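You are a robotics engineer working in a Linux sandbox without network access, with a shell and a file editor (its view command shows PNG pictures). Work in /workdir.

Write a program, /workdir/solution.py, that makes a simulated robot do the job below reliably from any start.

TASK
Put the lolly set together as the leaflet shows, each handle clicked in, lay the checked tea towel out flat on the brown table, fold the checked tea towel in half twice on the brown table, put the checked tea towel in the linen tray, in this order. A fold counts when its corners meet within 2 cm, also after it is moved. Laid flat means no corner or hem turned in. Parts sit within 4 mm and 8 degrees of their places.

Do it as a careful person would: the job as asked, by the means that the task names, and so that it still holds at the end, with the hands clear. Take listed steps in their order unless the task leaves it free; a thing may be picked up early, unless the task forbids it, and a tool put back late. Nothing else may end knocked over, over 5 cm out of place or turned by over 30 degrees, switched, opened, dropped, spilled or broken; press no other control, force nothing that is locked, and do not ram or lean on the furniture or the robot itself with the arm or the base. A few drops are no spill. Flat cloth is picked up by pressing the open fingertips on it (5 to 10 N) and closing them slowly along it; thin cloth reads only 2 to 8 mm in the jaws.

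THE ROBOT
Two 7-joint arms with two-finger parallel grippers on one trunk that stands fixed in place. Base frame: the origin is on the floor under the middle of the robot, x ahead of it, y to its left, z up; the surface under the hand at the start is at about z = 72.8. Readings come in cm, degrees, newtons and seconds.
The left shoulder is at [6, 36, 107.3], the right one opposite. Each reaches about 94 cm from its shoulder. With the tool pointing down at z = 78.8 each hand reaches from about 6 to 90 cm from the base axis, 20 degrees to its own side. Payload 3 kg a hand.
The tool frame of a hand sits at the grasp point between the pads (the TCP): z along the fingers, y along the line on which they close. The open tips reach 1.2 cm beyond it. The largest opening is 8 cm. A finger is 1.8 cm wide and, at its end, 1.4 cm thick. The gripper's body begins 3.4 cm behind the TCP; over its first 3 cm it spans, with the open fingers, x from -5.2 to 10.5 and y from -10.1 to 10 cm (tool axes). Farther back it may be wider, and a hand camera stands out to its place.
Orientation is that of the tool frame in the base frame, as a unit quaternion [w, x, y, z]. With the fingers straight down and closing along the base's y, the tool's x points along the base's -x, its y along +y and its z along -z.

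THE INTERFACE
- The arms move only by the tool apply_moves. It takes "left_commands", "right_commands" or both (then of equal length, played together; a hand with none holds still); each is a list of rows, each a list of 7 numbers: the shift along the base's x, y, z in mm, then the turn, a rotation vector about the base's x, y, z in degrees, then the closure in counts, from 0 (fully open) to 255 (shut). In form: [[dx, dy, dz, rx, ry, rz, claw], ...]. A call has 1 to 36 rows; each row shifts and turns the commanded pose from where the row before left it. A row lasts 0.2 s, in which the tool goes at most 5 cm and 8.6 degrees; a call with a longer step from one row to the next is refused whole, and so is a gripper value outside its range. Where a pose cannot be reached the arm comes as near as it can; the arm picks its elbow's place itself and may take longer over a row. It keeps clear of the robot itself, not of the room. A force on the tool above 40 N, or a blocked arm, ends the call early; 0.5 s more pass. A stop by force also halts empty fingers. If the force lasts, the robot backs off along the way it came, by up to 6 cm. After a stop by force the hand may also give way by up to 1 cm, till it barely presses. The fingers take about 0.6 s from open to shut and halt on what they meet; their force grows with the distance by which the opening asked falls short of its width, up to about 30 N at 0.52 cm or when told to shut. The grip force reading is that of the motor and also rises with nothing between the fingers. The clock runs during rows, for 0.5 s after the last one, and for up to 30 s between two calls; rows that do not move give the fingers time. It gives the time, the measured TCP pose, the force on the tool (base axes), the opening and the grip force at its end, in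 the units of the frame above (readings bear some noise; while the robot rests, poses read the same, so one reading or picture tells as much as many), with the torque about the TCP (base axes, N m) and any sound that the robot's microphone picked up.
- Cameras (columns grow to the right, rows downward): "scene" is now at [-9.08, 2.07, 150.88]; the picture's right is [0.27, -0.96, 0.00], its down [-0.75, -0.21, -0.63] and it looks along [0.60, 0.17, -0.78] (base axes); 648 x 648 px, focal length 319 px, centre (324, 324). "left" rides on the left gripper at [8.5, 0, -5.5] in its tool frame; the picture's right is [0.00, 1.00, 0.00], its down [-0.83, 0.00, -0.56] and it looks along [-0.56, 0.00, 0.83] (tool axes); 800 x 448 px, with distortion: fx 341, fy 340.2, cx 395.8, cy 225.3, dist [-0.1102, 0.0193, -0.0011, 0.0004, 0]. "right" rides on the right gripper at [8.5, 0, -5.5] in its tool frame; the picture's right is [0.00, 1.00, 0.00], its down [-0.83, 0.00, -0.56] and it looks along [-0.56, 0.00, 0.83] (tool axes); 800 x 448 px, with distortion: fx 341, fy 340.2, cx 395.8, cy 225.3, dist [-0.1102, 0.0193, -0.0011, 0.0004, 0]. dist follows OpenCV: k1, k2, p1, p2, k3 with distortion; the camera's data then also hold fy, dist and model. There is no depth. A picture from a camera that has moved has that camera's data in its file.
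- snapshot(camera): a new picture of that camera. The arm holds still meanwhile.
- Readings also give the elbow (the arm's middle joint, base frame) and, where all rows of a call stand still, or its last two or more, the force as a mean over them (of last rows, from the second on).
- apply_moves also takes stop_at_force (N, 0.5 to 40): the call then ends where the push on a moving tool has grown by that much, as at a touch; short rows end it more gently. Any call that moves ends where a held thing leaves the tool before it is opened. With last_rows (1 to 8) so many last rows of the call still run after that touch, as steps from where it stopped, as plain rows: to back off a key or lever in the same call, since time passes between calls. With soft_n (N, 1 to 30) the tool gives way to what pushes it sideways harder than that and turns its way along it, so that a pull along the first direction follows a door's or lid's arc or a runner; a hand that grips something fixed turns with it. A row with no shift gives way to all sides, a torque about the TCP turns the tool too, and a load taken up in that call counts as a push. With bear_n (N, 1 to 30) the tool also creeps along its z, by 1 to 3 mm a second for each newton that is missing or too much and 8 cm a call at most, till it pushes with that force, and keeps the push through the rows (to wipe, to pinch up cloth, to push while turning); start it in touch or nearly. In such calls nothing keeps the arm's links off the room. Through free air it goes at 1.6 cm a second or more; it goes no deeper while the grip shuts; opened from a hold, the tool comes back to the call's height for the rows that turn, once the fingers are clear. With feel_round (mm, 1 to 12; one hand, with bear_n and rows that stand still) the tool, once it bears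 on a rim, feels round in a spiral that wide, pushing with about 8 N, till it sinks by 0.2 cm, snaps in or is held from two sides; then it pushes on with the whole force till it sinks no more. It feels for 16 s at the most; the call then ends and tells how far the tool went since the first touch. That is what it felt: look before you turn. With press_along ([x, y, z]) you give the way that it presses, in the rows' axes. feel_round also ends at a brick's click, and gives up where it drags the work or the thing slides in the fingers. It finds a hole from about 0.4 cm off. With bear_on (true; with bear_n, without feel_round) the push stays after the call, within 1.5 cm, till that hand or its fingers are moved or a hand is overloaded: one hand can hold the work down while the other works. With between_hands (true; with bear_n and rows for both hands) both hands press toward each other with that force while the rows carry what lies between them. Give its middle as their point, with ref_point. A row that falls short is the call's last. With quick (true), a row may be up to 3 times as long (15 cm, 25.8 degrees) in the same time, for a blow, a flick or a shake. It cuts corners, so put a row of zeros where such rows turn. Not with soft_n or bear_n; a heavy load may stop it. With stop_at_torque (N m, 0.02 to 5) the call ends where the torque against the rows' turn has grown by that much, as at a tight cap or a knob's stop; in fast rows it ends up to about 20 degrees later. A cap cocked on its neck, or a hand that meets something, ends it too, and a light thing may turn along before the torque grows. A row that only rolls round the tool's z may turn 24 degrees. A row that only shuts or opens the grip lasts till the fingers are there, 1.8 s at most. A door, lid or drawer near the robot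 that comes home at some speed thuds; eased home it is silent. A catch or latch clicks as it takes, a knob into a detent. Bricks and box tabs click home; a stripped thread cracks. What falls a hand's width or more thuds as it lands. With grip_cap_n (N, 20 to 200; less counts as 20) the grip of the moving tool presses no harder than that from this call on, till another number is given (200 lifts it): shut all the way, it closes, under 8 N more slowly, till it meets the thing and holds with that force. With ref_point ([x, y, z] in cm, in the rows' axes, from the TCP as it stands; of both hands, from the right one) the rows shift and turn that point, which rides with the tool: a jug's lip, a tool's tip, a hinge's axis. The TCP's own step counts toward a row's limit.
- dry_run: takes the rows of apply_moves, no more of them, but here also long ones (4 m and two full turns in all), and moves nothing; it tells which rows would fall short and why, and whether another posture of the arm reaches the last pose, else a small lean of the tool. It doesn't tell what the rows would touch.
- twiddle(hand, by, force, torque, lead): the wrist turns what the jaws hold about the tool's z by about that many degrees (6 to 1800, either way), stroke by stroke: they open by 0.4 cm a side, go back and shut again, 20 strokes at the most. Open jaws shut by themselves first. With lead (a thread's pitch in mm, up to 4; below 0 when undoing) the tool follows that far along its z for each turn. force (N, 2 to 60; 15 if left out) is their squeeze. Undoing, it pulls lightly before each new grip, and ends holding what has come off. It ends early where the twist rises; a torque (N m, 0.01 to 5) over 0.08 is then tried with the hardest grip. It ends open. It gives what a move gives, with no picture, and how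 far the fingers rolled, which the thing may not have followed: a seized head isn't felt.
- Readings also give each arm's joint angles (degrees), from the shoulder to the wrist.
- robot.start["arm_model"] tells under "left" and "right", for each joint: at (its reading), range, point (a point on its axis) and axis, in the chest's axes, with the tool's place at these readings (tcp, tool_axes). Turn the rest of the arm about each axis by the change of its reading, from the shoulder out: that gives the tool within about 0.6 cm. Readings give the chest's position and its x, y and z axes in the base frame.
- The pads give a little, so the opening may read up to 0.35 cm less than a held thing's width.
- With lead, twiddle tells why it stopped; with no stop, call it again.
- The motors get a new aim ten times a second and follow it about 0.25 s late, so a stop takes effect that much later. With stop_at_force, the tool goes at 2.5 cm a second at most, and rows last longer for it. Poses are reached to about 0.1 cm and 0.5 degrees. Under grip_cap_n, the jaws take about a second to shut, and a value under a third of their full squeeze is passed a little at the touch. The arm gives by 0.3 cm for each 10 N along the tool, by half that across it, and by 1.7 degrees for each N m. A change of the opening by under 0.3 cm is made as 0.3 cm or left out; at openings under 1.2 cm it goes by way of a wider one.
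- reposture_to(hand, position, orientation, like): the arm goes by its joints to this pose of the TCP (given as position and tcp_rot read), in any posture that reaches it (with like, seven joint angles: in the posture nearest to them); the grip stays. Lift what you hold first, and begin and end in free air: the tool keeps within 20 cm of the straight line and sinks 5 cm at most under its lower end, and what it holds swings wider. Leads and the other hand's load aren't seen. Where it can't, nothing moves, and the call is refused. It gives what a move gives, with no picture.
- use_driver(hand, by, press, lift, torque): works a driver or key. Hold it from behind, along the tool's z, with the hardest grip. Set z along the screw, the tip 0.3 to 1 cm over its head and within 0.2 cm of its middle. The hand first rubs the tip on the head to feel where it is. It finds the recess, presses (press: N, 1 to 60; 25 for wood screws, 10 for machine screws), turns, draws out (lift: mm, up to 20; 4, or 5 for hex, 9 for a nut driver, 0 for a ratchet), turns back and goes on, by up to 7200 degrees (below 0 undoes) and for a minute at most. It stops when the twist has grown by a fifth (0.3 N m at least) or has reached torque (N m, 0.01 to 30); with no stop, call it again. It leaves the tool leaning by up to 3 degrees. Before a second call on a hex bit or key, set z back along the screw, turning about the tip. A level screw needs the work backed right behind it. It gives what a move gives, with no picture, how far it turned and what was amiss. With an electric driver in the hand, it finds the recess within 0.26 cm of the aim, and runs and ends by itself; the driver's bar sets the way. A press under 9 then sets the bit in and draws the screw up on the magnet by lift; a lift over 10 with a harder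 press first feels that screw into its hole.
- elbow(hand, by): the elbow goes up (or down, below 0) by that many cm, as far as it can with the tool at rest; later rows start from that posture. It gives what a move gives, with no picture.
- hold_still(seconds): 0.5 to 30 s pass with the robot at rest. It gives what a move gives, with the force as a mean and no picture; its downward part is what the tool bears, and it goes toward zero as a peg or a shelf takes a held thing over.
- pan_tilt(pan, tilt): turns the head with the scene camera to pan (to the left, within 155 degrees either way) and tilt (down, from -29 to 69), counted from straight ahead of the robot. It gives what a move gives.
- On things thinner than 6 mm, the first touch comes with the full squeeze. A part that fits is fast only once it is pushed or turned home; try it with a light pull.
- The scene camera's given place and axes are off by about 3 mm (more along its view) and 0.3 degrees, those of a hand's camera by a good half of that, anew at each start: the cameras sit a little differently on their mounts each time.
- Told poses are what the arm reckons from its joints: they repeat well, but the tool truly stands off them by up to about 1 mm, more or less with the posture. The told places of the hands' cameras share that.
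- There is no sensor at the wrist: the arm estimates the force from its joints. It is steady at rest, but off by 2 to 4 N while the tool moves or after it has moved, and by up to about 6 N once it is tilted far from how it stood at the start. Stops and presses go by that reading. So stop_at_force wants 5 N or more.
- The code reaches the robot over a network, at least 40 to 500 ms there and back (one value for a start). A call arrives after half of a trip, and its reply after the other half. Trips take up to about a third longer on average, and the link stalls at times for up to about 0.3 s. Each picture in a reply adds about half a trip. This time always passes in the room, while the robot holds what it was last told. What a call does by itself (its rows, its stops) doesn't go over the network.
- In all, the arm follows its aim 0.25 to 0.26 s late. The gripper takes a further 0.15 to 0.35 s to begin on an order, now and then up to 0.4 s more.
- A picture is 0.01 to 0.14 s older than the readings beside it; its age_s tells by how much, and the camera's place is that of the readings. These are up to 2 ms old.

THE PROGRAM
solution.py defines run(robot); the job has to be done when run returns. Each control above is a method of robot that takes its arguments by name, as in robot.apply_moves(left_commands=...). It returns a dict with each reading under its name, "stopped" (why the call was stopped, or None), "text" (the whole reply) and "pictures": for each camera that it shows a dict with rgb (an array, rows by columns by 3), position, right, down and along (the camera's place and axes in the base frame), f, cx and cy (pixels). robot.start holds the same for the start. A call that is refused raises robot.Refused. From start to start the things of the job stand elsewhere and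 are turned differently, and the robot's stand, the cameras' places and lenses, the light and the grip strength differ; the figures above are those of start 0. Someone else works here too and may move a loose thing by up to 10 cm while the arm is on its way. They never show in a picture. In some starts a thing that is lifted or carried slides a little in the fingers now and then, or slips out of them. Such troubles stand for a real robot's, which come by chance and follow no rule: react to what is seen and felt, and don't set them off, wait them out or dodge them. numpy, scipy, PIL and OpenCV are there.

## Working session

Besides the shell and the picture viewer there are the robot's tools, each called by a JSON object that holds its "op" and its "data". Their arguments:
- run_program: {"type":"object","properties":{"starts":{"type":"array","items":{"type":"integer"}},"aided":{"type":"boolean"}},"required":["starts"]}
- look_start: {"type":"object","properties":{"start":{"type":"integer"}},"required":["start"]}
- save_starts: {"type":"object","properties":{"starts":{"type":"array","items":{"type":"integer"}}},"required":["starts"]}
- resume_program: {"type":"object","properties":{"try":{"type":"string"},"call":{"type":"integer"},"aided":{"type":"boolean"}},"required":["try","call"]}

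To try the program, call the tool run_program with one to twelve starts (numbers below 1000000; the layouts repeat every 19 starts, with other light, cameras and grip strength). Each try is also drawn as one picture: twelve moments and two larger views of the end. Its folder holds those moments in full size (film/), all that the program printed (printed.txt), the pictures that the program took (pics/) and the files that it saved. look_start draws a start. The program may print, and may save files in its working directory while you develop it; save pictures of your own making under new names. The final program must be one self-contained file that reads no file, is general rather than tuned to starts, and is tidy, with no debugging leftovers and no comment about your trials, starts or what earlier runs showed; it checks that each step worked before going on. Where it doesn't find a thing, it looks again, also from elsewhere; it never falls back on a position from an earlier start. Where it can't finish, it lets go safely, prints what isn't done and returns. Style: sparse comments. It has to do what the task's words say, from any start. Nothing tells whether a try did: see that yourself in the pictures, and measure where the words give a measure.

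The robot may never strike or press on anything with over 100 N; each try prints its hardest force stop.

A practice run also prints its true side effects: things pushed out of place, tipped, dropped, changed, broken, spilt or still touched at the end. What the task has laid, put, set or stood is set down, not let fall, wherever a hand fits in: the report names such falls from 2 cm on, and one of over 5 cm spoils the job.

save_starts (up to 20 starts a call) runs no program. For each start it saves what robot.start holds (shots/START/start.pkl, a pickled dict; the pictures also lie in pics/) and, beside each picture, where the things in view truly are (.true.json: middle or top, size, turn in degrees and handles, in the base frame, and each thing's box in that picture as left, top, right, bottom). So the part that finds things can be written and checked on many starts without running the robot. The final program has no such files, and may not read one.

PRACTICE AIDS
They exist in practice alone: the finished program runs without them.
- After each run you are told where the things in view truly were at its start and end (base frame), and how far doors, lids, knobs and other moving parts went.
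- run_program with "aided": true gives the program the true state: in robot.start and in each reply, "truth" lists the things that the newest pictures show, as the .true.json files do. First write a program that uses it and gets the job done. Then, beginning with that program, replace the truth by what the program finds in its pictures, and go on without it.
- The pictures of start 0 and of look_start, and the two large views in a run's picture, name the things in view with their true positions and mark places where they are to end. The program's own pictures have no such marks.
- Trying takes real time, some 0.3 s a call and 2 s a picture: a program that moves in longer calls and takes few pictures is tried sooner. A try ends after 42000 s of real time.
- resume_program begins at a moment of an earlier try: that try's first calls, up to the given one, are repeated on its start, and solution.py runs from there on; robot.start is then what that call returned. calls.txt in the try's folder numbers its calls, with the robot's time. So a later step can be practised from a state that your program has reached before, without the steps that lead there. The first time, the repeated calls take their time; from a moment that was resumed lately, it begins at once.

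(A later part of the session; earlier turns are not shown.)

```bash
cd /workdir; cat src/10_vision.py src/12_models.py src/14_fit.py
```

```text
# ---------------------------------------------------------------- colours

def ramp(value, off, on):
    return np.clip((value - off) / (on - off), 0, 1)


def tints(rgb):
    """Log ratios red/green and green/blue, and the brightness."""
    rgb = rgb.astype(np.float32)
    ln = np.log(rgb + 6)
    return ln[..., 0] - ln[..., 1], ln[..., 1] - ln[..., 2], rgb.max(-1)


def brownness(a, b):
    return ramp(a, 0.08, 0.14) * ramp(b - a, 0.1, 0.04) * ramp(a + b, 1.0, 0.85) * ramp(a - b, 0.2, 0.14)


def backdrop(rgb):
    """The table's colour all over the picture, with its sheen and the cast of the light."""
    small = cv2.resize(rgb, None, fx=0.125, fy=0.125, interpolation=cv2.INTER_AREA).astype(np.float32)
    brown, log = brownness(*tints(small)[:2])[..., None], np.log(small + 6)
    level = ((log * brown).sum((0, 1)) + 30 * (log.mean() + [0.3, 0, -0.26])) / (brown.sum() + 30)
    for reach in (12, 5, 4):
        weight = brown * np.exp(-((log - level).mean(-1, keepdims=True) / 0.4) ** 2)
        level = ((cv2.GaussianBlur(log * weight, (0, 0), reach) + 0.03 * level)
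                 / (cv2.GaussianBlur(weight, (0, 0), reach)[..., None] + 0.03))
    return cv2.resize(np.exp(level).astype(np.float32) - 6, rgb.shape[1::-1])


def colour_map(picture, colour):
    """How much each pixel looks like one of the colours of the job, from 0 to 1."""
    if colour not in picture.cache:
        a, b, light = tints(cv2.GaussianBlur(picture.rgb, (0, 0), 0.6))
        a0, b0, light0 = tints(backdrop(picture.rgb))
        da, db, lighter = a - a0, b - b0, np.log((light + 6) / (light0 + 6))
        grey = ramp((a + b) / (a0 + b0), 0.62, 0.36) * ramp(light, 25, 45)
        deep = ramp(da + db + 0.4 * np.maximum(lighter, 0), 0.28, 0.5) * ramp(da, 0.02, 0.1) * ramp(light, 30, 55)
        washed_out = ramp(lighter, 0.19, 0.29) * ramp(da - 0.35 * db, -0.075, -0.04) * ramp(light, 150, 180)
        picture.cache.update(
            orange=np.maximum(deep, washed_out) * ramp(db - da, -0.08, -0.01),
            blue=ramp(a + b, -0.2, -0.45) * ramp(b, 0.0, -0.12),
            green=ramp(a, 0.05, -0.2) * ramp(b + 0.5 * a, 0.2, 0.4),
            pale=grey * ramp(a + b, -0.6, -0.35) * ramp(b - a, 0.3, 0.18),
            check=ramp(b - a, 0.12, 0.2) * ramp(a, -0.04, -0.09) * ramp(b + a, 0.25, 0.15) * ramp(b, -0.06, -0.01),
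            cloth=grey * ramp(b, -0.2, -0.12) * ramp(b, 0.5, 0.4),
            wood=ramp(db - da, 0.07, 0.13) * ramp(da, 0.12, 0.05) * ramp(db, -0.06, -0.01) * ramp(da, -0.35, -0.25),
            brown=brownness(a, b),
            black=ramp(light / np.median(light[-150:, 250:-250]), 0.7, 0.45))
    return picture.cache[colour]


# ---------------------------------------------------------------- shapes

class Hull:
    """A convex solid."""

    def __init__(self, corners):
        self.corners = np.asarray(corners, float)
        hull = ConvexHull(self.corners)
        self.planes, face = np.unique(hull.equations.round(6), axis=0, return_inverse=True)
        face = face.ravel()
        edges = [(*np.delete(hull.simplices[i], k), face[i], face[j])
                 for i, near in enumerate(hull.neighbors) for k, j in enumerate(near) if face[i] < face[j]]
        self.edges, self.faces = np.hsplit(np.array(edges), 2)

    def distance(self, points):
        """Signed distance, which near edges errs on the short side."""
        return (points @ self.planes[:, :3].T + self.planes[:, 3]).max(-1)

    def entry(self, eye, points, grow):
        """Where the line from the eye (0) through each point (1) enters the solid; inf if it misses."""
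        height = self.planes[:, :3] @ eye + self.planes[:, 3] - grow
        rate = (points - eye) @ self.planes[:, :3].T
        cut = -height / np.where(np.abs(rate) < 1e-9, 1e-9, rate)
        near, far = np.where(rate < 0, cut, -np.inf).max(1), np.where(rate >= 0, cut, np.inf).min(1)
        return np.where((near < far) & (far > 0), near, np.inf)

    def outline(self, eye, spacing):
        """Points on the silhouette and the outward direction at each."""
        facing = self.planes[:, :3] @ eye + self.planes[:, 3] > 0
        a, b = self.corners[self.edges[facing[self.faces[:, 0]] != facing[self.faces[:, 1]]].T]
        outward = unit(np.cross(b - a, a - eye))
        outward *= np.sign(((a - self.corners.mean(0)) * outward).sum(1, keepdims=True))
        counts = np.maximum(1, np.round(norm(np.cross(b - a, unit(a - eye))) / spacing)).astype(int)
        edge = np.repeat(np.arange(len(a)), counts)
        share = (np.arange(len(edge)) - (np.cumsum(counts) - counts)[edge] + 0.5) / counts[edge]
        return a[edge] + share[:, None] * (b - a)[edge], outward[edge]


def box(low, high):
    return Hull(list(itertools.product(*zip(low, high))))


def taper(*levels):
    """Solid through rectangles given as (z, width in x, width in y)."""
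    return Hull([(i * wx / 2, j * wy / 2, z) for z, wx, wy in levels for i in (-1, 1) for j in (-1, 1)])


def turned(*levels):
    """Solid through circles given as (z, diameter)."""
    return Hull([heading(a) * d / 2 + z * Z for z, d in levels for a in np.arange(0, 360, 18)])


class Shape:
    def __init__(self, name, colour, hulls, rests=(), grain=0.6):
        self.name, self.colour, self.hulls = name, colour, hulls
        self.corners = np.vstack([h.corners for h in hulls])
        self.middle = (self.corners.min(0) + self.corners.max(0)) / 2
        self.radius = norm(self.corners - self.middle).max()
        self.rests = [self.resting(R) for R in rests or [np.eye(3)]]
        skin = []
        for hull in hulls:
            for a, b, c in hull.corners[ConvexHull(hull.corners).simplices]:
                n = int(1.5 * max(norm(b - a), norm(c - a), norm(c - b)) / grain) + 1
                skin += [a + (i * (b - a) + j * (c - a)) / n for i in range(n + 1) for j in range(n + 1 - i)]
        skin = np.vstack([self.corners, skin])
        skin = skin[self.distance(skin) > -0.01]
        self.skin = skin[np.unique(np.round(skin / grain), axis=0, return_index=True)[1]]

    def resting(self, R):
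        return frame(-at_height(R @ self.middle, (self.corners @ R.T)[:, 2].min()), R)

    def distance(self, points):
        return np.min([h.distance(points) for h in self.hulls], 0)


class Thing:
    def __init__(self, shape, pose, leaning=False):
        self.shape, self.pose, self.leaning = shape, pose, leaning

    @property
    def middle(self):
        return apply(self.pose, self.shape.middle)

    @property
    def skin(self):
        return apply(self.pose, self.shape.skin)

    @property
    def lowest(self):
        return float(apply(self.pose, self.shape.corners)[:, 2].min())

    def distance(self, points):
        return self.shape.distance(apply(inverse(self.pose), points))

    def entry(self, eye, points, grow):
        back = inverse(self.pose)
        return np.min([h.entry(apply(back, eye), apply(back, points), grow) for h in self.shape.hulls], 0)

    def outline(self, picture, spacing=4.0):
        eye = apply(inverse(self.pose), picture.eye)
        pixel = norm(eye - self.shape.middle) / picture.focal[0]
        found = [h.outline(eye, spacing * pixel) for h in self.shape.hulls]
        points, outward = (np.vstack(part) for part in zip(*found))
        free = np.all([np.isinf(h.entry(eye, points + k * pixel * outward, 0.0))
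                       for h in self.shape.hulls for k in (0.5, 2.5)], 0)
        return points[free], outward[free]

    def draw(self, picture, canvas, value=1):
        for hull in self.shape.hulls:
            a, b = apply(self.pose, hull.corners)[hull.edges.T]
            points = np.linspace(a, b, 5).reshape(-1, 3)
            points = points[picture.depth(points) > 1.0]
            if len(points) > 2:
                rim = cv2.convexHull(np.round(16 * picture.project(points)).astype(np.int32))
                cv2.fillConvexPoly(canvas, rim, value, shift=4)
        return canvas


def rounded(wx, wy, cut, *heights):
    return Hull([(i * (wx / 2 - a), j * (wy / 2 - cut + a), z)
                 for i in (-1, 1) for j in (-1, 1) for a in (0, cut) for z in heights])


# The parts have z up as they sit in the finished set, and x across their thin side.
MOULD = Shape("mould", "pale",
              [taper((0, 1.4, 3.1), (1.6, 2.0, 4.0), (6.4, 2.0, 4.0)), taper((6.4, 2.7, 4.7), (7.2, 2.7, 4.7))],
              [rot(Y, 180), rot(Y, 86), rot(X, 86), np.eye(3)])
HANDLE = Shape("handle", "orange",
               [taper((0, 0.28, 0.5), (0.4, 0.28, 1.0), (4.4, 0.28, 1.0)),
                taper((4.38, 1.15, 3.1), (4.68, 1.45, 3.4), (5.1, 1.45, 3.4)),
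                taper((5.1, 2.66, 4.64), (5.38, 2.66, 4.64)), rounded(0.86, 2.18, 0.18, 5.38, 8.5)],
               [rot(Y, 106), rot(Y, 77), rot(X, 111), rot(X, 68)])
FUNNEL = Shape("funnel", "green",
               [turned((0, 0.78), (0.4, 1.1), (2.5, 1.1)), turned((2.45, 1.65), (4.42, 4.32), (5.4, 4.32))],
               [rot(Y, 180), rot(Y, 69), rot(Y, 90)])
STAND = Shape("stand", "blue", [box((-8.2, -3.6, 0), (8.2, 3.6, 4.2)), box((-1.4, 3.6, 0), (1.4, 6.8, 4.2))], grain=0.9)
BLOCK = Shape("block", "wood", [taper((0, 16.4, 5.2), (3.0, 16.4, 5.2))], grain=0.9)
TRAY = Shape("tray", "wood", [rounded(31.0, 23.0, 1.0, 0, 3.5)], grain=1.5)
TRAY_WALLS = Shape("tray", "wood", [box((s * 14.9, -11.5, 0), (s * 15.5, 11.5, 3.5)) for s in (-1, 1)]
                   + [box((-15.5, s * 10.9, 0), (15.5, s * 11.5, 3.5)) for s in (-1, 1)], grain=1.0)
LEAFLET = Shape("leaflet", "pale", [Hull([(x, y, z) for x, z in ((-9.65, 0), (9.65, 0), (5.3, 26.4)) for y in (-21, 21)])], grain=2.0)
TABLE = Shape("table", "brown", [box((0, -64, -3), (70, 64, 0))], grain=30.0)
PLATE = Shape("plate", "black", [box((-15, -52, 70), (16.5, 52, 74))], grain=30.0)
LONG, SHORT = 51.4, 35.4
DIAGONAL = float(np.hypot(LONG, SHORT))
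CORNERS = np.array([(1, 1, 0), (1, -1, 0), (-1, -1, 0), (-1, 1, 0)]) * [SHORT / 2, LONG / 2, 0]
SHEET = Shape("towel", "cloth", [taper((0, SHORT, LONG), (2, SHORT, LONG))], grain=2.0)
LANE = Shape("half", "cloth", [box((0, -LONG / 4, 0), (SHORT, LONG / 4, 2))], grain=2.0)
PACKET = Shape("quarter", "cloth", [box((0, -LONG / 4, 0), (SHORT / 2, LONG / 4, 2))], grain=2.0)
TABLE_HEIGHT = 72.8
HALF = np.sign(CORNERS) * [LONG / 4, SHORT / 2, 0] + (2.5 - LONG / 4) * X
HALF_DROP = 23.5
RIDGE, NIP = 5.9, 1.6  # The opening with which a ridge is pinched up, and how far inside a hem.
TRAY_FLOOR = 0.6
JAW_ROOM = 0.7

SEATS = ([(MOULD, frame((x, 0, 0.8))) for x in (-5.6, 0, 5.6)]
         + [(HANDLE, frame((x, 0, 2.95))) for x in (-5.6, 0, 5.6)]
         + [(FUNNEL, frame((0, 5.4, 1.65)))])
DEPTHS = {MOULD: 3.4, HANDLE: 5.05, FUNNEL: 2.55}

PAD = Shape("pad", "black", [Hull([(s * x, y, z) for s in (-1, 1) for y in (0.0, 1.02)
                                   for x, z in ((0.8, -0.56), (0.8, 0.95), (0.7, 1.14), (0.52, 1.22))])])
FINGER = Shape("finger", "pale",
               [box((-0.88, 0, -0.58), (0.88, 1.42, TIP)),
                Hull([(s * x, y, z) for s in (-1, 1) for x, y, z in (
                    (0.9, 0.9, -0.5), (0.9, 1.6, -0.5), (1.05, 2.65, -2.5), (1.05, 1.5, -4.0), (1.05, 2.65, -4.0))])])
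GRIPPER = Shape("gripper", "pale",
                [taper((-3.4, 3.9, 20.0), (-5.0, 4.2, 20.5), (-10.0, 4.8, 20.2)),
                 box((-5.2, -1.8, -7.6), (-2.0, 1.8, -4.5)),
                 Hull([(x, y, z) for y in (-1.1, 1.1) for x, z in ((7.6, -6.1), (9.35, -4.9), (10.6, -6.7), (8.8, -7.9))]),
                 Hull([(x, y, z + dz) for y in (-0.5, 0.5) for dz in (-0.6, 0.6) for x, z in ((2, -8.8), (8.5, -6.7))]),
                 rounded(9.2, 9.2, 2.7, -10.0, -28.0)], grain=1.0)
BALL = Shape("ball", "pale", [turned(*((ARM_RADIUS * np.sin(a), 2.1 * ARM_RADIUS * np.cos(a)) for a in (-1.2, -0.4, 0.4, 1.2)))],
             grain=9.0)


def fingers(tool, opening, shape=FINGER):
    return [Thing(shape, tool @ frame(R=rot(Z, turn)) @ frame(opening / 2 * Y)) for turn in (0, 180)]


def hand_parts(tool, opening):
    return fingers(tool, opening) + [Thing(GRIPPER, tool)]


def clearance(parts, points, enough=3.0):
    """Distance between solids and a cloud of points, up to `enough`."""
    for part in parts:
        local = apply(inverse(part.pose), points)
        for hull in part.shape.hulls:
            reach = max(enough, 0.0)
            near = ((local > hull.corners.min(0) - reach) & (local < hull.corners.max(0) + reach)).all(1)
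            if near.any():
                enough = min(enough, float(hull.distance(local[near]).min()))
    return enough


def skin_of(things):
    return np.vstack([t.skin for t in things])


# ---------------------------------------------------------------- fitting shapes to pictures

def match_outline(thing, picture, reach, others=(), faint=False):
    """Pairs points of the thing's silhouette with the colour edges found within `reach` pixels."""
    local, outward = thing.outline(picture)
    points = apply(thing.pose, local)
    pixels = picture.project(points)
    keep = picture.inside(pixels, 4) & (picture.depth(points) > 2)
    for other in others:
        if other is not thing and keep.any():
            behind_too = other.shape.colour == thing.shape.colour
            keep[keep] = other.entry(picture.eye, points[keep], 0.15) > (1e3 if behind_too else 1.0)
    if not keep.any():
        return np.zeros((0, 3)), np.zeros((0, 2)), np.zeros((0, 2)), 0
    local, pixels = local[keep], pixels[keep]
    normals = unit(picture.project(apply(thing.pose, local + 0.02 * outward[keep])) - pixels)
    steps = np.arange(-reach - 4, reach + 4.1, 0.5)
    lines = pixels[:, None] + steps[:, None] * normals[:, None]
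    profile = sample(picture.rgb, lines).astype(np.float32)
    alike = ndimage.uniform_filter1d(sample(colour_map(picture, thing.shape.colour), lines), 3, axis=1)
    drop = alike[:, 5:-11] - alike[:, 11:-5]
    if faint:
        shade = ndimage.uniform_filter1d(np.log(profile + 10), 3, axis=1)
        drop = np.maximum(drop, alike[:, 5:-11] * np.tanh(norm(shade[:, 5:-11] - shade[:, 11:-5]) / 0.22) * 0.9)
    best = (drop * (1 - 0.35 * np.abs(steps[8:-8]) / reach)).argmax(1)
    rows = np.arange(len(best))
    window = profile[rows[:, None], best[:, None] + np.arange(2, 15)]
    change = window[:, :2].mean(1) - window[:, -2:].mean(1)
    slope = np.maximum(((window[:, :-1] - window[:, 1:]) * change[:, None]).sum(-1), 0)
    slope = np.maximum(slope - 0.3 * slope.max(1, keepdims=True), 0) + 1e-6
    offset = steps[best + 8] + slope @ np.arange(-2.75, 3, 0.5) / slope.sum(1)
    good = drop[rows, best] > 0.4
    return local[good], (pixels + offset[:, None] * normals)[good], normals[good], len(good)


def fit(thing, views, spread, axes=None, reaches=(10, 6, 4, 3), faint=False):
    """Moves the thing until its silhouette lies on the edges in the views.

    A view is a picture with the things that may hide this one. `spread` is the expected error of
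    the pose, as shifts and turns in the frame `axes`; a zero holds that freedom fixed. Returns the
    share of the silhouette that lies on an edge.
    """
    axes = frame(thing.middle) if axes is None else axes
    first = inverse(axes) @ thing.pose
    basis = np.diag(np.asarray(spread, float))[np.nonzero(spread)]
    state, errors, total = np.zeros(len(basis)), np.zeros(0), 0

    def residuals(v, matches):
        pose = axes @ twist(v @ basis) @ first
        return np.concatenate([((picture.project(apply(pose, local)) - pixels) * normals).sum(1)
                               for (picture, _), (local, pixels, normals, _) in zip(views, matches)])

    for reach in reaches:
        matches = [match_outline(thing, picture, reach, others, faint) for picture, others in views]
        total = sum(m[3] for m in matches)
        if sum(len(m[0]) for m in matches) < 8:
            return 0.0
        state, errors = robust_solve(lambda v: residuals(v, matches), state, reach / 4, 60)
        thing.pose = axes @ twist(state @ basis) @ first
    return float(ramp(np.abs(errors), 3.0, 1.0).sum() / total)


def robust_solve(residuals, state, scale, trust):
    """Gauss-Newton with outliers weighed down and a unit prior on the state."""
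    unit_steps = np.eye(len(state))
    for widen in (3, 2, 1, 1, 1):
        errors = residuals(state)
        J = np.column_stack([(residuals(state + 1e-3 * e) - errors) * 1e3 for e in unit_steps])
        weight = min(4, trust / len(errors)) / (1 + (errors / (scale * widen)) ** 2)
        state = state - np.linalg.solve(J.T @ (weight[:, None] * J) + unit_steps, J.T @ (weight * errors) + state)
    return state, residuals(state)


def calibrate_mount(pictures):
    """How a hand camera truly sits, from where it sees the pads of its own fingers."""
    spread = np.array([0.15, 0.15, 0.25, 0.05, 0.05, 0.2])
    state = np.zeros(6)

    def residuals(v, matches):
        for picture in pictures:
            picture.pose = picture.told @ twist(v * spread)
        return np.concatenate([((picture.project(apply(pad.pose, local)) - pixels) * normals).sum(1)
                               for picture, pad, (local, pixels, normals, _) in matches])

    for reach in (14, 8, 4, 3):
        matches = [(p, pad, match_outline(pad, p, reach)) for p in pictures for pad in fingers(p.tool, p.opening, PAD)]
        state, errors = robust_solve(lambda v: residuals(v, matches), state, reach / 4, 2000)
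    return twist(state * spread), float((np.abs(errors) < 1.5).sum() / sum(m[2][3] for m in matches))
```

```bash
cd /workdir; cat src/16_world.py; cat src/01_dev.py; cat dev/lr.sh dev/w9.py
```

```text
# ---------------------------------------------------------------- finding things

class Plan:
    """A level grid, on which pictures are laid out as if seen from above."""

    def __init__(self, origin, xs, ys, cell):
        self.origin, self.cell, self.corner = origin, cell, np.array([xs[0], ys[0]], float)
        columns, rows = np.meshgrid(np.arange(round((xs[1] - xs[0]) / cell)), np.arange(round((ys[1] - ys[0]) / cell)))
        self.points = self.place(np.stack([columns, rows], -1))

    def place(self, cells):
        flat = np.asarray(cells, float) * self.cell + self.corner
        return apply(self.origin, np.concatenate([flat, np.zeros_like(flat[..., :1])], -1))

    def cells(self, points):
        return (apply(inverse(self.origin), points)[..., :2] - self.corner) / self.cell

    def lay(self, picture, image, height=0.0):
        return sample(image, picture.project(self.points + height * Z))


def disc(radius):
    size = 2 * max(int(round(radius)), 0) + 1
    return cv2.getStructuringElement(cv2.MORPH_ELLIPSE, (size, size))


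def morph(mask, operation, radius):
    return cv2.morphologyEx(mask.astype(np.uint8), operation, disc(radius)) > 0


def largest(mask, weights=None):
    labels, count = ndimage.label(mask)
    if not count:
        return mask
    return labels == 1 + np.argmax(ndimage.sum_labels(mask if weights is None else weights, labels, 1 + np.arange(count)))


def cells_of(mask):
    return np.argwhere(mask)[:, ::-1].astype(np.float32)


def rectangle(points):
    """Middle, direction of the long side, length and width of the least rectangle round the points."""
    middle, (a, b), turn = cv2.minAreaRect(np.ascontiguousarray(points[:, :2], np.float32))
    return at_height(middle, points[:, 2].mean()), wrap(turn if a >= b else turn + 90, 180), max(a, b), min(a, b)


def find_table(picture, z):
    """The rectangle of the table's size that has its colour inside and the clearest edges."""
    a, b, light = tints(picture.rgb)
    looks = np.dstack([4 * a, 4 * b, np.log(light + 6)])
    ahead = Plan(frame(z * Z), (45, 85), (-40, 40), 1.0)
    brown = ahead.lay(picture, looks)[ahead.lay(picture, colour_map(picture, "brown")) > 0.5]
    if not len(brown):
        return None
    off = (cv2.blur(looks, (3, 3)) - np.median(brown, 0)) * np.float32([1, 1, 0.5])
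    looks = np.dstack([looks, ramp(norm(off) + np.abs(off[..., 0] - off[..., 1]), 0.9, 0.4)])
    found = []
    for turn in np.arange(-24, 24.1, 0.75):
        plan = Plan(frame(z * Z, rot(Z, turn)), (5, 140), (-110, 110), 0.5)
        laid = plan.lay(picture, looks)
        score = 2 * cv2.blur(laid[..., 3], (140, 256))
        for axis, length, half in ((1, 256, 70), (0, 140, 128)):
            smooth = cv2.blur(laid, (1, 25) if axis else (25, 1))
            step = np.tanh(norm((np.roll(smooth, 2, axis) - np.roll(smooth, -2, axis))[..., :3]) / 0.6)
            for side in (-1, 1):
                edge = ndimage.uniform_filter1d(step * np.roll(smooth[..., 3], 3 * side, axis), length, 1 - axis)
                score += np.roll(edge, -side * half, axis)
        score = score[134:-134, 76:-76]
        row, column = np.unravel_index(score.argmax(), score.shape)
        found.append((score.max(), turn, plan.place([column + 7.5, row + 134])))
    score, turn, front = max(found, key=lambda f: f[0])
    return Thing(TABLE, frame(front, rot(Z, turn))) if score > 1.6 else None


def find_tray(picture, table, expected=None):
    plan = Plan(table.pose, (0, 70), (-68, 68), 0.5)
    wood = cv2.GaussianBlur(plan.lay(picture, colour_map(picture, "wood"), 2.5), (0, 0), 1.5) > 0.35
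    wood = largest(morph(ndimage.binary_fill_holes(wood), cv2.MORPH_OPEN, 3), wood)
    trays = [Thing(TRAY, expected.pose)] if expected else []
    if wood.sum() > 1600:
        middle, turn, _, _ = rectangle(plan.place(cells_of(wood)))
        trays.append(Thing(TRAY, frame(middle, rot(Z, turn))))
    shares = [fit(tray, [(picture, hiders(picture))], (2, 2, 0, 0, 0, 5)) for tray in trays]
    log("tray shares", np.array(shares))  #D
    return trays[np.argmax(shares)] if max(shares, default=0) > 0.4 else None


def find_leaflet(picture, table):
    plan = Plan(table.pose, (25, 66), (-64, 64), 0.5)
    covered = (plan.lay(picture, colour_map(picture, "pale")) > 0.5) & ~(plan.lay(picture, towel_map(picture)) > 0.5)
    sheet = largest(morph(morph(covered, cv2.MORPH_CLOSE, 1), cv2.MORPH_OPEN, 1))
    lines = np.flatnonzero(sheet.any(1))
    if len(lines) < 40:
        return None
    foot = plan.place(np.column_stack([sheet[lines].argmax(1), lines]))
    on_line = max((np.abs((foot - a) @ np.cross(unit(b - a), Z)) < 0.6 for a, b in zip(foot, foot[25:])), key=np.sum)
    first, last = foot[on_line][[0, -1]]
    along = unit(last - first)
    leaflet = Thing(LEAFLET, aim(last - 21 * along + 9.65 * np.cross(along, Z), Z, np.cross(along, Z)))
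    fit(leaflet, [(picture, ())], (1, 1, 0, 0, 0, 2), reaches=(5, 3))
    return leaflet


def find_heap(picture, table):
    """Points that fill the crumpled towel."""
    plan = Plan(table.pose, (0, 70), (-50, 64), 1.5)
    footprint = plan.lay(picture, towel_map(picture)) > 0.5
    return np.vstack([plan.points[footprint & (plan.lay(picture, towel_map(picture), z) > 0.5)] + z * Z for z in (0.5, 2, 3.5)])


def coverage(thing, pictures, others):
    """Share of the thing's unhidden outside that shows its colour."""
    inner = thing.middle + 0.85 * (thing.skin - thing.middle)
    seen = [np.zeros(1)]
    for picture in pictures:
        shown = picture.inside(picture.project(inner))
        for other in hiders(picture, others):
            shown &= other.entry(picture.eye, inner, 0.1) > 1
        if shown.any():
            seen.append(sample(colour_map(picture, thing.shape.colour), picture.project(inner[shown])))
    return float(np.concatenate(seen).mean())


def hiders(picture, things=()):
    return list(things) + ([] if picture.tool is None else fingers(picture.tool, picture.opening))


def shadow(picture, things, grow=2):
    canvas = np.zeros((picture.height, picture.width), np.uint8)
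    for thing in things:
        thing.draw(picture, canvas)
    return morph(canvas, cv2.MORPH_DILATE, grow)


def towel_map(picture):
    """Pixels of the checked cloth, told from other pale things by its green stripes."""
    if "towel" not in picture.cache:
        per_cm = picture.focal[0] / max(1.3 * (picture.eye[2] - TABLE_HEIGHT), 10.0)
        stripes = morph(colour_map(picture, "check") > 0.5, cv2.MORPH_OPEN, 0.2 * per_cm)
        woven = largest(morph(stripes, cv2.MORPH_CLOSE, 2.2 * per_cm))
        woven &= woven.sum() > 25 * per_cm ** 2
        near = ndimage.distance_transform_edt(~woven) < 3.2 * per_cm if woven.any() else woven
        picture.cache["towel"] = (largest(near & (colour_map(picture, "cloth") > 0.5)) | woven).astype(np.float32)
    return picture.cache["towel"]


def evidence(picture, colour, known):
    """Per pixel: above 0 where it speaks for a thing of that colour, below 0 where against it."""
    alike = colour_map(picture, colour)
    covering = np.max([colour_map(picture, c) for c in ("orange", "blue", "green", "pale", "wood")], 0)
    votes = alike - 0.3 * (1 - alike) - 1.5 * (1 - covering)
    votes[towel_map(picture) > 0.5] = -0.6
    taken = shadow(picture, [t for t in known if t.shape.colour == colour or t.shape is LEAFLET], 1)
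    votes[taken] = np.minimum(votes[taken], 0.0)
    votes[shadow(picture, hiders(picture))] = 0.0
    return votes


def find(shape, pictures, table, known):
    """The best match for one more thing of this shape on the table, or None."""
    maps = [evidence(p, shape.colour, known) for p in pictures]
    probe = shape.skin[::1 + len(shape.skin) // 50]
    probe = shape.middle + 0.9 * (probe - shape.middle)
    views = [(p, hiders(p, known)) for p in pictures]
    ground = Plan(table.pose, (0, 62), (-64, 64), 0.6).points.reshape(-1, 3)

    def votes(points):
        seen = np.array([sample(m, p.project(points)) for p, m in zip(pictures, maps)])
        return seen.sum(0) / np.maximum((seen != 0).sum(0), 2)

    def likely(heights):
        points = np.vstack([(ground + z * Z)[votes(ground + z * Z) > 0.25] for z in heights])
        for other in known:
            points = points[other.distance(points) > 0.3]
        return points

    def search(spots, rests, spread):
        guesses, best = [], (0.0, None)
        for rest in rests if len(spots) else ():
            poses = [frame(R=rot(Z, yaw)) @ rest for yaw in range(0, 360, 12)]
            scores = np.array([votes(spots[:, None] + apply(pose, probe)).mean(1) for pose in poses])
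            for _ in range(3):
                turn, spot = np.unravel_index(scores.argmax(), scores.shape)
                guesses.append((scores[turn, spot], shifted(poses[turn], spots[spot])))
                scores[:, norm(spots - spots[spot]) < 3] = -9
        guesses.sort(key=lambda guess: -guess[0])
        for score, pose in guesses[:10]:
            if score > max(guesses[0][0] - 0.35, -0.2):
                thing = Thing(shape, pose, spread[3] > 0)
                share = fit(thing, views, spread, reaches=(9, 6, 4, 3))
                filled = votes(apply(thing.pose, probe)).mean()
                if min(share / 0.4, filled / 0.25) > (0.5 if shape is STAND else 1) and share + filled > best[0]:
                    best = share + filled, thing
                    thing.score = round(share, 2), round(float(filled), 2)  #D
        return best

    spots = np.unique(likely((0.8, 1.6, 2.6)) * (1 - Z), axis=0) + ground[0] * Z
    score, thing = search(spots[::1 + len(spots) // 900], shape.rests, (0.8, 0.8, 0.1, 0, 0, 10))
    if score < 1.45 and shape in DEPTHS:
        spots = likely(np.arange(1.2, 10, 0.8))
        tilts = [rot(Y, tilt) @ rot(Z, spin) for tilt in range(15, 180, 25) for spin in range(0, 1 if shape is FUNNEL else 180, 30)]
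        rival, leaner = search(spots[::1 + len(spots) // 250], [frame(-R @ shape.middle, R) for R in tilts], (0.8,) * 3 + (12,) * 3)
        if rival > max(score + 0.15, 1.25) and leaner.lowest > ground[0, 2] - 0.5:
            return leaner
    return thing


import time, pickle  #D
np.set_printoptions(precision=2, suppress=True, linewidth=220)  #D
T0, CALLS, LOGFILE = time.time(), [0, 0.0], [None]  #D
def log(*a):  #D
    print(f"[{CALLS[0]} {CALLS[1]:.0f}s {time.time() - T0:.0f}r]", *(np.round(x, 2) if isinstance(x, float) or isinstance(x, tuple) and all(isinstance(y, float) for y in x) else x for x in a), file=LOGFILE[0], flush=True)  #D
PICS, LIMIT, PAR = [0], [4200], dict(spreads=2, tries=2)  #D
def note(kind, **k):  #D
    pickle.dump(dict(k, kind=kind, pic=PICS[0], call=CALLS[0]), open("notes.pkl", "ab"))  #D
def extra(rig):  #D
    return " | ".join(l for l in rig.state["text"].split("\n") if not l.startswith(("left_", "right_", "chest", "head", "clock")) and "joints allow" not in l)  #D
class Spy:  #D
    def __init__(self, robot):  #D
        self.robot, self.start, self.Refused, self.truth = robot, robot.start, robot.Refused, []  #D
        LOGFILE[0] = open("log.txt", "w")  #D
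    def __getattr__(self, name):  #D
        def call(**k):  #D
            CALLS[0] += 1  #D
            if time.time() - T0 > LIMIT[0]: raise TimeoutError  #D
            r = getattr(self.robot, name)(**k)  #D
            CALLS[1] = r.get("clock", CALLS[1]) or CALLS[1]  #D
            if name == "snapshot":  #D
                PICS[0] += 1  #D
                self.truth = r.get("truth") or []  #D
            return r  #D
        return call  #D
def dump(room, name, **more):  #D
    t = lambda x: None if x is None else (x.shape.name, x.pose)  #D
    pickle.dump(dict({k: t(getattr(room, k)) for k in ("table", "tray", "leaflet", "stand", "block")}, loose=[t(x) for x in room.loose], seated={k: t(x) for k, x in room.seated.items()}, heap=room.heap, errors=room.rig.mount_errors, mounts=room.rig.mounts, start={k: v for k, v in room.rig.robot.start.items() if k not in ('pictures', 'text', 'truth')}, **more), open(name, "wb"))  #D
def tell(rig, text, camera=None):  #D
    camera and rig.look(camera)  #D
    t = [t for t in rig.robot.truth if t["name"] == "checked tea towel"]  #D
    log(text, *(("| true", " ".join("%.1f,%.1f,%.1f" % tuple(c) for c in t[0]["own_corners"]), t[0]["lies_open"]) if t else ()))  #D
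    return np.array(t[0]["own_corners"]) if t else None  #D
def true(S, tag, cam="scene"):  #D
    cam and S.rig.look(cam); t = [t for t in S.rig.robot.truth if t["name"] == "checked tea towel"]  #D
    c = np.array(t[0]["own_corners"]) if t else np.zeros((0, 3))  #D
    log(tag, " ".join("%.1f,%.1f,%.1f" % tuple(p) for p in apply(inverse(S.site), c)), t and t[0]["lies_open"], "tcp", *(np.round(apply(inverse(S.site), backed(S.rig.pose(h), -TIP)[:3, 3]), 1) for h in HANDS if h in S.held))  #D
    return np.array([at_height(p, S.room.z) for p in c])  #D
def errs(S, tag, cam="scene"):  #D
    cam and S.rig.look(cam); t = [t for t in S.rig.robot.truth if t["name"] == "checked tea towel"]  #D
    if not t: return log(tag, "unseen", [S.rig.opening(h) for h in HANDS])  #D
    c = apply(inverse(S.site), np.array(t[0]["own_corners"]))  #D
    near = ["%d%d:%.1f(%.1f,%.1f,%.1f)" % (i, j, norm(c[i] - c[j]), *(c[j] - c[i])) for i, j in itertools.combinations(range(4), 2) if norm(c[i] - c[j]) < 9]  #D
    log(tag, " ".join("%.1f,%.1f,%.1f" % tuple(p) for p in c), *(near if len(near) < 3 else ["max %.1f" % norm(c[:, None] - c).max()]), [S.rig.opening(h) for h in HANDS])  #D
#!/bin/bash
# lr.sh run from to [width]
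awk -v a=$2 -v b=$3 '/^\[/{n=substr($1,2)+0} n>=a&&n<=b' /workdir/runs/$1/log.txt | grep -E "^\[|out of reach|joint angles" | grep -vE "clock:|  high " | sed -E 's/ [0-9]+s [0-9]+r//; s/approached as far as the arm can//; s/\(1 is at the shoulder\)//' | cut -c1-${4:-180}
from v4 import *
ims=[]
for a in sys.argv[3:]:
    r,cs=a.split(':'); num=numbered(r)
    for c in cs.split(','):
        k=max(k for k in num if k<=int(c)); p=load(num[k]); W=int(sys.argv[2])
        im=View(p,(100,0,597,448) if p.camera!='scene' else (0,80,648,486),W/(597 if p.camera!='scene' else 648)).im; cv2.putText(im,f'{r[9:]} c{k}',(4,14),0,.45,(0,255,255)); ims.append(im)
tile(ims,int(sys.argv[1]))
```

```bash
cd /workdir; ls runs | grep ^111; dev/lr.sh 111_start38 0 330 170 | grep -E "stock|fill|TROUBLE|pick look|pick " | head -50; echo; dev/lr.sh 111_start47 0 340 170 | grep -E "stock|fill|TROUBLE|pick look|pick |watch|felt|put down| in " | tail -60
```

```text
111_start17
111_start22
111_start24
111_start25
111_start31
111_start32
111_start33
111_start34
111_start38
111_start47
111_start48
111_start49
[23] stock [] s[55.7 -8.7]0 b[ 69.8 -14.3]0 f[40.5 -8.1]180 h[ 74.8 -30.8]106 m[ 50.2 -24.6]180 m[ 46.5 -18.8]180 m[ 56.5 -21. ]180 73.85
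[27] stock [] s[55.7 -8.7]0 b[ 69.9 -14.3]0 f[40.5 -8.1]180 h[ 74.8 -30.8]106 h[29.1 82.4]106 m[ 56.5 -21. ]180 m[ 50.2 -24.6]180 m[ 46.5 -18.8]180 73.85
[31] stock [] s[55.7 -8.7]0 b[ 69.9 -14.3]0 f[40.5 -8.1]180 h[ 74.8 -30.8]106 h[29.1 82.4]106 m[ 56.5 -21. ]180 m[ 50.2 -24.6]180 m[ 46.5 -18.8]180 73.85
[35] stock [] s[55.7 -8.7]0 b[ 69.9 -14.3]0 f[40.5 -8.1]180 h[ 74.9 -30.8]106 h[29.1 82.4]106 m[ 56.5 -21. ]180 m[ 50.2 -24.6]180 m[ 46.5 -18.8]180 73.85
[35] fill 0 cost 0.45
[35]   pick right [ 50.21 -24.58  77.38] [0.  0.  1.7] [0. 0. 1.] 2.0
[37]   pick look 1.0 [ 0.1  -0.02  0.01]
[39]   pick look 0.95 [ 0.1  -0.01  0.03]
[70] fill 1 cost 0.45
[70]   pick right [ 46.49 -18.79  77.36] [0.  0.  1.7] [0. 0. 1.] 2.0
[72]   pick look 0.96 [ 0.1  -0.03  0.01]
[74]   pick look 0.93 [ 0.16 -0.04  0.02]
[106] fill 2 cost 0.84
[106]   pick right [ 56.48 -21.    77.39] [0.  0.  1.7] [0. 0. 1.] 2.0
[108]   pick look 1.0 [ 0.03 -0.01  0.  ]
[110]   pick look 1.0 [ 0.05 -0.02  0.  ]
[142] fill 3 cost 0.01
[142]   pick right [ 74.88 -30.84  75.39] [-0.6  0.   7.1] [1. 0. 0.] 2.2
[144]   pick look 0.97 [0.12 0.05 0.01]
[146]   pick look 0.91 [0.13 0.01 0.03]
[176]   pick left [29.12 82.44 75.48] [-0.6  0.   7.1] [1. 0. 0.] 2.2
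[178]   pick look 0.0 [0. 0. 0.]
[178] TROUBLE a handle is not where it was
[190] stock [3, 2, 1, 0] s[55.6 -8.5]0 b[ 69.8 -14.3]0 f[40.5 -8.1]180 73.85
[194] stock [3, 2, 1, 0] s[55.7 -8.6]0 b[ 69.9 -14.3]0 f[40.5 -8.1]180 73.85
[198] stock [3, 2, 1, 0] s[55.6 -8.6]0 b[ 69.9 -14.3]0 f[40.5 -8.1]180 73.85
[202] stock [3, 2, 1, 0] s[55.7 -8.6]0 b[ 69.9 -14.3]0 f[40.5 -8.1]180 73.85
[202] TROUBLE no handle is within reach
[214] stock [3, 2, 1, 0] s[55.6 -8.5]0 b[ 69.8 -14.3]0 f[40.5 -8.1]180 73.85
[218] stock [3, 2, 1, 0] s[55.7 -8.6]0 b[ 69.9 -14.3]0 f[40.5 -8.1]180 73.85
[222] stock [3, 2, 1, 0] s[55.6 -8.5]0 b[ 69.9 -14.3]0 f[40.5 -8.1]180 73.85
[226] stock [3, 2, 1, 0] s[55.7 -8.6]0 b[ 69.9 -14.3]0 f[40.5 -8.1]180 73.85
[226] TROUBLE no handle is within reach
[238] stock [3, 2, 1, 0] s[55.6 -8.6]0 b[ 69.9 -14.3]0 f[40.5 -8.1]180 h[23.5 56.5]68 73.85
[242] stock [3, 2, 1, 0] s[55.7 -8.6]0 b[ 69.9 -14.3]0 f[40.5 -8.1]180 73.85
[246] stock [3, 2, 1, 0] s[55.6 -8.5]0 b[ 69.9 -14.3]0 f[40.5 -8.1]180 73.85
[250] stock [3, 2, 1, 0] s[55.7 -8.6]0 b[ 69.9 -14.3]0 f[40.5 -8.1]180 73.85
[250] TROUBLE no handle is within reach
[263] stock [3, 2, 1, 0] s[55.6 -8.5]0 b[ 69.8 -14.3]0 f[40.5 -8. ]180 73.85
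[267] stock [3, 2, 1, 0] s[55.7 -8.6]0 b[ 69.9 -14.3]0 f[40.5 -8.1]180 73.85
[271] stock [3, 2, 1, 0] s[55.6 -8.6]0 b[ 69.9 -14.3]0 f[40.5 -8.1]180 73.85
[275] stock [3, 2, 1, 0] s[55.7 -8.6]0 b[ 69.9 -14.3]0 f[40.5 -8.1]180 73.85
[275] TROUBLE no handle is within reach
[287] stock [3, 2, 1, 0] s[55.6 -8.6]0 b[ 69.8 -14.3]0 f[40.5 -8.1]180 73.85
[291] stock [3, 2, 1, 0] s[55.7 -8.6]0 b[ 69.9 -14.3]0 f[40.5 -8.1]180 h[29.5 82.4]106 73.85
[295] stock [3, 2, 1, 0] s[55.6 -8.6]0 b[ 69.9 -14.3]0 f[40.5 -8.1]180 h[29.5 82.4]106 73.85
[299] stock [3, 2, 1, 0] s[55.7 -8.6]0 b[ 69.9 -14.3]0 f[40.5 -8.1]180 h[29.5 82.4]106 73.85
[299]   pick left [29.53 82.43 75.49] [-0.6  0.   7.1] [1. 0. 0.] 2.2
[302]   pick look 0.0 [0. 0. 0.]
[302] TROUBLE a handle is not where it was

[125]   watch right 0.98 [ 0.1  -0.01 -0.02] [ 0.64 -1.66  0.2 ]
[127]   watch right 0.98 [ 0.03 -0.   -0.04] [-0.03 -0.25  0.23]
[129]   in [-0.   -0.02  0.42] [-0.5  1.1 -1.9] False
[131]   home [0.01 0.04 0.01] [-0.5  0.9 -0.1] stopped in r
[133] fill 3 cost 0.0
[133]   pick right [ 76.66 -16.06  75.17] [-0.6  0.   7.1] [1. 0. 0.] 2.2
[135]   pick look 0.98 [-0.05 -0.04  0.  ]
[137]   pick look 0.98 [-0.05 -0.02 -0.02]
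[145]   watch right 0.67 [-0.08  0.08  0.05] [ 0.84  1.11 -1.21]
[154]   watch left 0.85 [-0.04  0.02  0.12] [-0.25  2.1  -0.33]
[161]   watch right 0.81 [ 0.04 -0.06  0.03] [ 0.13 -1.53  0.15]
[163]   watch right 0.85 [ 0.04  0.01 -0.06] [ 0.27 -2.96  0.08]
[165]   in [ 0.09 -0.05  0.36] [-0.1 -0.4  0.7] False
[168] fill 4 cost 0.1
[168]   pick right [ 79.38 -42.79  75.17] [-0.6  0.   7.1] [1. 0. 0.] 2.2
[170]   pick look 0.99 [-0.1   0.01  0.01]
[172]   pick look 0.99 [-0.08  0.04  0.01]
[179]   watch right 0.88 [-0.07  0.02  0.08] [ 0.14 -0.28 -0.1 ]
[188]   watch left 0.71 [-0.04 -0.05  0.02] [0.38 0.88 0.3 ]
[195]   watch right 0.78 [-0.03 -0.01  0.  ] [ 0.22 -1.41  0.05]
[197]   watch right 0.85 [ 0.08  0.   -0.11] [ 0.21 -5.14  0.17]
[199]   in [0.02 0.04 0.27] [ 0.9 -0.5  0.8] False
[201] TROUBLE a handle did not click in
[208]   put down right [ 50.71 -30.07  77.36] [ 50.76 -30.01  76.89] [-0.31 -0.83 -0.47]
[220] stock [3, 2, 1, 0] s[ 60.9 -45.6]0 b[ 73.3 -38.5]0 f[ 48.4 -13. ]180 h[ 59.1 -16.8]106 h[ 49.6 -32.3]68 73.55
[220] fill 4 cost 0.0
[220]   pick right [ 49.62 -32.29  75.45] [0.  0.6 7.1] [-0. -1.  0.] 0.9
[222]   pick look 0.94 [ 0.02  0.05 -0.  ]
[224]   pick look 0.83 [0.01 0.06 0.  ]
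[232] TROUBLE the handle is not to be seen in the right hand
[237]   put down right [ 49.03 -32.68  75.66] [ 49.1  -32.72  75.66] [ 0.12  0.34 -0.93]
[248] stock [3, 2, 1, 0] s[ 60.9 -45.6]0 b[ 73.3 -38.6]0 f[ 48.4 -13. ]180 h[ 59.1 -16.8]106 h[ 50. -30.]111 73.55
[248] fill 4 cost 0.0
[248]   pick right [ 50.04 -30.03  76.12] [0.  0.6 7.1] [-0. -1.  0.] 0.9
[250]   pick look 0.95 [0.01 0.04 0.01]
[252]   pick look 0.81 [ 0.    0.05 -0.03]
[259] TROUBLE the handle is not to be seen in the right hand
[264]   put down right [ 70.51 -17.52  75.59] [ 70.48 -17.52  75.56] [-0.31  0.19 -0.93]
[275] stock [3, 2, 1, 0] s[ 60.9 -45.6]0 b[ 73.3 -38.5]0 f[ 48.4 -13. ]180 h[ 67.8 -16.1]111 h[ 59.1 -16.7]106 73.55
[275] fill 4 cost 0.0
[275]   pick right [ 67.85 -16.1   76.18] [0.  0.6 7.1] [-0. -1.  0.] 0.9
[277]   pick look 0.88 [ 0.1  -0.   -0.01]
[279]   pick look 0.76 [ 0.05  0.04 -0.05]
[287] TROUBLE the handle is not to be seen in the right hand
[293]   put down right [ 48.03 -60.82  75.73] [ 48.03 -60.82  75.72] [-0.    0.36 -0.93]
[304] stock [3, 2, 1, 0] s[ 60.9 -45.6]0 b[ 73.3 -38.5]0 f[ 48.4 -13. ]180 h[ 59.1 -16.7]106 h[ 48.  -59.6]68 73.55
[304] fill 4 cost 0.0
[304]   pick right [ 48.03 -59.58  75.44] [0.  0.6 7.1] [-0. -1.  0.] 0.9
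[306]   pick look 0.53 [ 0.1  -0.13 -0.  ]
[308]   pick look 0.47 [ 0.12 -0.12  0.  ]
[311] TROUBLE the right hand did not get hold of a handle
[323] stock [3, 2, 1, 0] s[ 60.9 -45.6]0 b[ 73.3 -38.6]0 f[ 48.4 -13. ]180 h[ 59.1 -16.7]106 h[ 48.2 -59.5]68 73.55
[323] fill 4 cost 0.0
[323]   pick right [ 48.16 -59.53  75.45] [0.  0.6 7.1] [-0. -1.  0.] 0.9
[325]   pick look 0.35 [-0.06 -0.22  0.  ]
[325] TROUBLE a handle is not where it was
[337] stock [3, 2, 1, 0] s[ 60.9 -45.6]0 b[ 73.3 -38.5]0 f[ 48.4 -13. ]180 h[ 59.1 -16.8]106 h[ 48.1 -59.6]68 73.55
[337] fill 4 cost 0.25
[337]   pick right [ 59.08 -16.78  75.21] [-0.59  0.    7.18] [ 0.97  0.   -0.26] 2.2
[339]   pick look 0.96 [0.   0.03 0.01]
```

```bash
cd /workdir/dev; python3 w9.py 2 800 111_start38:189,190,194,198; cat v4.py; cat tools.py | head -60; sed -n 185,203p ../runs/111_start38/calls.txt | cut -c1-150
```

```text
# v4.py cols size pattern run[:i,j].. : the last picture taken at or before each matching log line
from v3 import *
def numbered(r):
    calls=[l for l in open(rundir(r)+'/calls.txt') if 'snapshot' in l]
    fs=sorted(glob.glob(rundir(r)+'/pics/*.png'),key=lambda f:int(os.path.basename(f).split('_')[0])); fs=[f for f in fs if not os.path.basename(f).startswith('000')]
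    ns=[int(l.split()[0]) for l in calls][-len(fs):]; kinds=[l.split()[-1] for l in open(rundir(r)+'/calls.txt')]
    off=max([i for i in range(len(kinds)) if kinds[i:i+3]==['snapshot','snapshot','hold_still']],default=0) if os.path.exists(rundir(r)+'/room0.pkl') else 0
    return {n-off:f for n,f in zip(ns,fs)}
if __name__=='__main__':
  ims=[]; W=int(sys.argv[2])
  for r in sys.argv[4:]:
    r,*sel=r.split(':'); room=load_room(r); num=numbered(r)
    L=[l for l in open(rundir(r)+'/log.txt') if re.search(sys.argv[3],l)]
    if sel and sel[0]: L=L[slice(*map(int,sel[0].split('-')))] if '-' in sel[0][1:] else [L[int(i)] for i in sel[0].split(',') if int(i)<len(L)]
    for l in L:
        n=int(l[1:].split()[0]); p=load(num[max(k for k in num if k<=n)])
        if p.camera=='scene':
            m=colour_map(p,'check')>.5; m=largest(morph(m,cv2.MORPH_CLOSE,5)); P=p.on_plane(np.argwhere(m)[:,::-1],np.array([0,0,room.z]),Z); c=(P.min(0)+P.max(0))/2
            im=top(p,c,64,48,k=W/64,z=room.z+.2,yaw=bearing(room.table.pose[:3,0])) if np.ptp(P,axis=0).max()<75 else around(p,c,260,195,W/260).im
        else:
            box=[int(v) for v in sel[1].split(',')] if len(sel)>1 else (100,0,597,448); im=View(p,box,W/box[2]).im
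        cv2.putText(im,os.path.basename(rundir(r))[9:]+' c%d '%n+l.split('] ',1)[1][:22],(4,14),0,.45,(0,255,255)); ims.append(im)
  tile(ims,int(sys.argv[1]))
from lib import *
import json,glob,pickle,time,sys,os
np.set_printoptions(precision=2,suppress=True,linewidth=220)
def load(f):
    d=json.load(open(f[:-4]+'.json')); d['rgb']=cv2.imread(f)[...,::-1]
    cam=os.path.basename(f)[:-4].split('_')[1]
    p=Picture(d,cam)
    if cam!='scene':
        p.tool=p.told@inverse(aim([8.53,0,-5.56],[-.561,0,.828],[0,1,0]))
    return p
class View:
    def __init__(s,pic,box=None,k=1):
        s.pic=pic; s.k=k; x,y,w,h=box or (0,0,pic.width,pic.height); s.o=np.array([x,y])
        M=np.array([[k,0,(-x+.5)*k-.5],[0,k,(-y+.5)*k-.5]],float)
        s.im=cv2.warpAffine(pic.rgb[...,::-1].copy(),M,(int(w*k),int(h*k)),flags=cv2.INTER_CUBIC)
    def px(s,uv): return (np.asarray(uv)-s.o+.5)*s.k-.5
    def line(s,a,b,c=(0,255,0)):
        P=np.linspace(a,b,8)
        if (s.pic.depth(P)<1).any(): return
        cv2.polylines(s.im,[(s.px(s.pic.project(P))*16).astype('i4')],False,c,1,cv2.LINE_AA,4)
    def dots(s,uv,c=(0,255,0),r=1):
        for p in s.px(np.reshape(uv,(-1,2))): cv2.circle(s.im,tuple(int(v) for v in np.round(p)),r,c,-1)
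    def box(s,T,lo,hi,c=(0,255,0)):
        C=np.array(list(itertools.product(*zip(lo,hi))),float)
        for i in range(8):
            for j in (1,2,4):
                if not i&j: s.line(apply(T,C[i]),apply(T,C[i|j]),c)
def around(pic,P,w,h,k):
    u,v=pic.project(P); return View(pic,(int(u-w/2),int(v-h/2),w,h),k)
def tile(ims,cols,out='/workdir/dev/a.png'):
    h=max(i.shape[0] for i in ims); w=max(i.shape[1] for i in ims)
    rows=-(-len(ims)//cols); M=np.zeros((rows*h,cols*w,3),'u1')
    for k,i in enumerate(ims): M[k//cols*h:k//cols*h+i.shape[0],k%cols*w:k%cols*w+i.shape[1]]=i if i.ndim==3 else i[...,None]
    cv2.imwrite(out,M)
def shot(s,cam):
    d=pickle.load(open(f'/workdir/shots/{s}/start.pkl','rb'))
    if cam=='scene': return Picture(d['pictures'][cam],cam)
    p=Picture(d['pictures'][cam],cam); p.tool=read_pose(d,cam); p.opening=d[cam+'_gripper_width']; return p
def show_fit(v,thing,others=(),reach=3):
    p=v.pic
    l,px,n,c=match_outline(thing,p,reach,others)
    v.dots(px,(0,0,255)); v.dots(p.project(apply(thing.pose,thing.outline(p,2)[0])),(0,255,0),0)
    return v
def pic(d):
    p=Picture.__new__(Picture); p.__dict__.update(d); return p
def survey(run):
    d=pickle.load(open(f'/workdir/runs/{run}/survey.pkl','rb'))
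    d['scene']=pic(d['scene']); d['views']=[pic(x) for x in d['views']]; d['cal']={h:[pic(x) for x in v] for h,v in d['cal'].items()}; return d
def outl(v,things,c=(0,255,0)):
    for t in things:
        if t is not None: v.dots(v.pic.project(apply(t.pose,t.outline(v.pic,1.5)[0])),c,0)
    return v
SH={s.name:s for s in (MOULD,HANDLE,FUNNEL,STAND,BLOCK,TRAY,LEAFLET,TABLE)}
def rundir(r): return sorted(glob.glob(f'/workdir/runs/{r}'))[-1]
def load_room(r,rig=None,which=-1):
    f=sorted(glob.glob(rundir(r)+'/room*.pkl'),key=lambda f:int(f.split('room')[-1][:-4]))[which]
    d=pickle.load(open(f,'rb')); room=Room(rig); t=lambda x:None if x is None else Thing(SH[x[0]],x[1])
    for k in ("table","tray","leaflet","stand","block"): setattr(room,k,t(d[k]))
    room.loose=[t(x) for x in d['loose']]; room.seated={k:t(x) for k,x in d['seated'].items()}; room.heap=d['heap']; room.d=d
    return room
185 462.3 s apply_moves
186 462.6 s snapshot
187 465.2 s apply_moves
188 465.7 s snapshot
189 468.2 s apply_moves
190 468.6 s snapshot
191 478.4 s apply_moves
192 478.8 s snapshot
193 481.4 s apply_moves
194 481.8 s snapshot
195 494.5 s apply_moves
196 494.9 s snapshot
197 497.4 s apply_moves
198 497.8 s snapshot
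199 514.9 s apply_moves
200 515.3 s snapshot
201 520.3 s apply_moves
202 520.7 s snapshot
203 540.5 s hold_still
```

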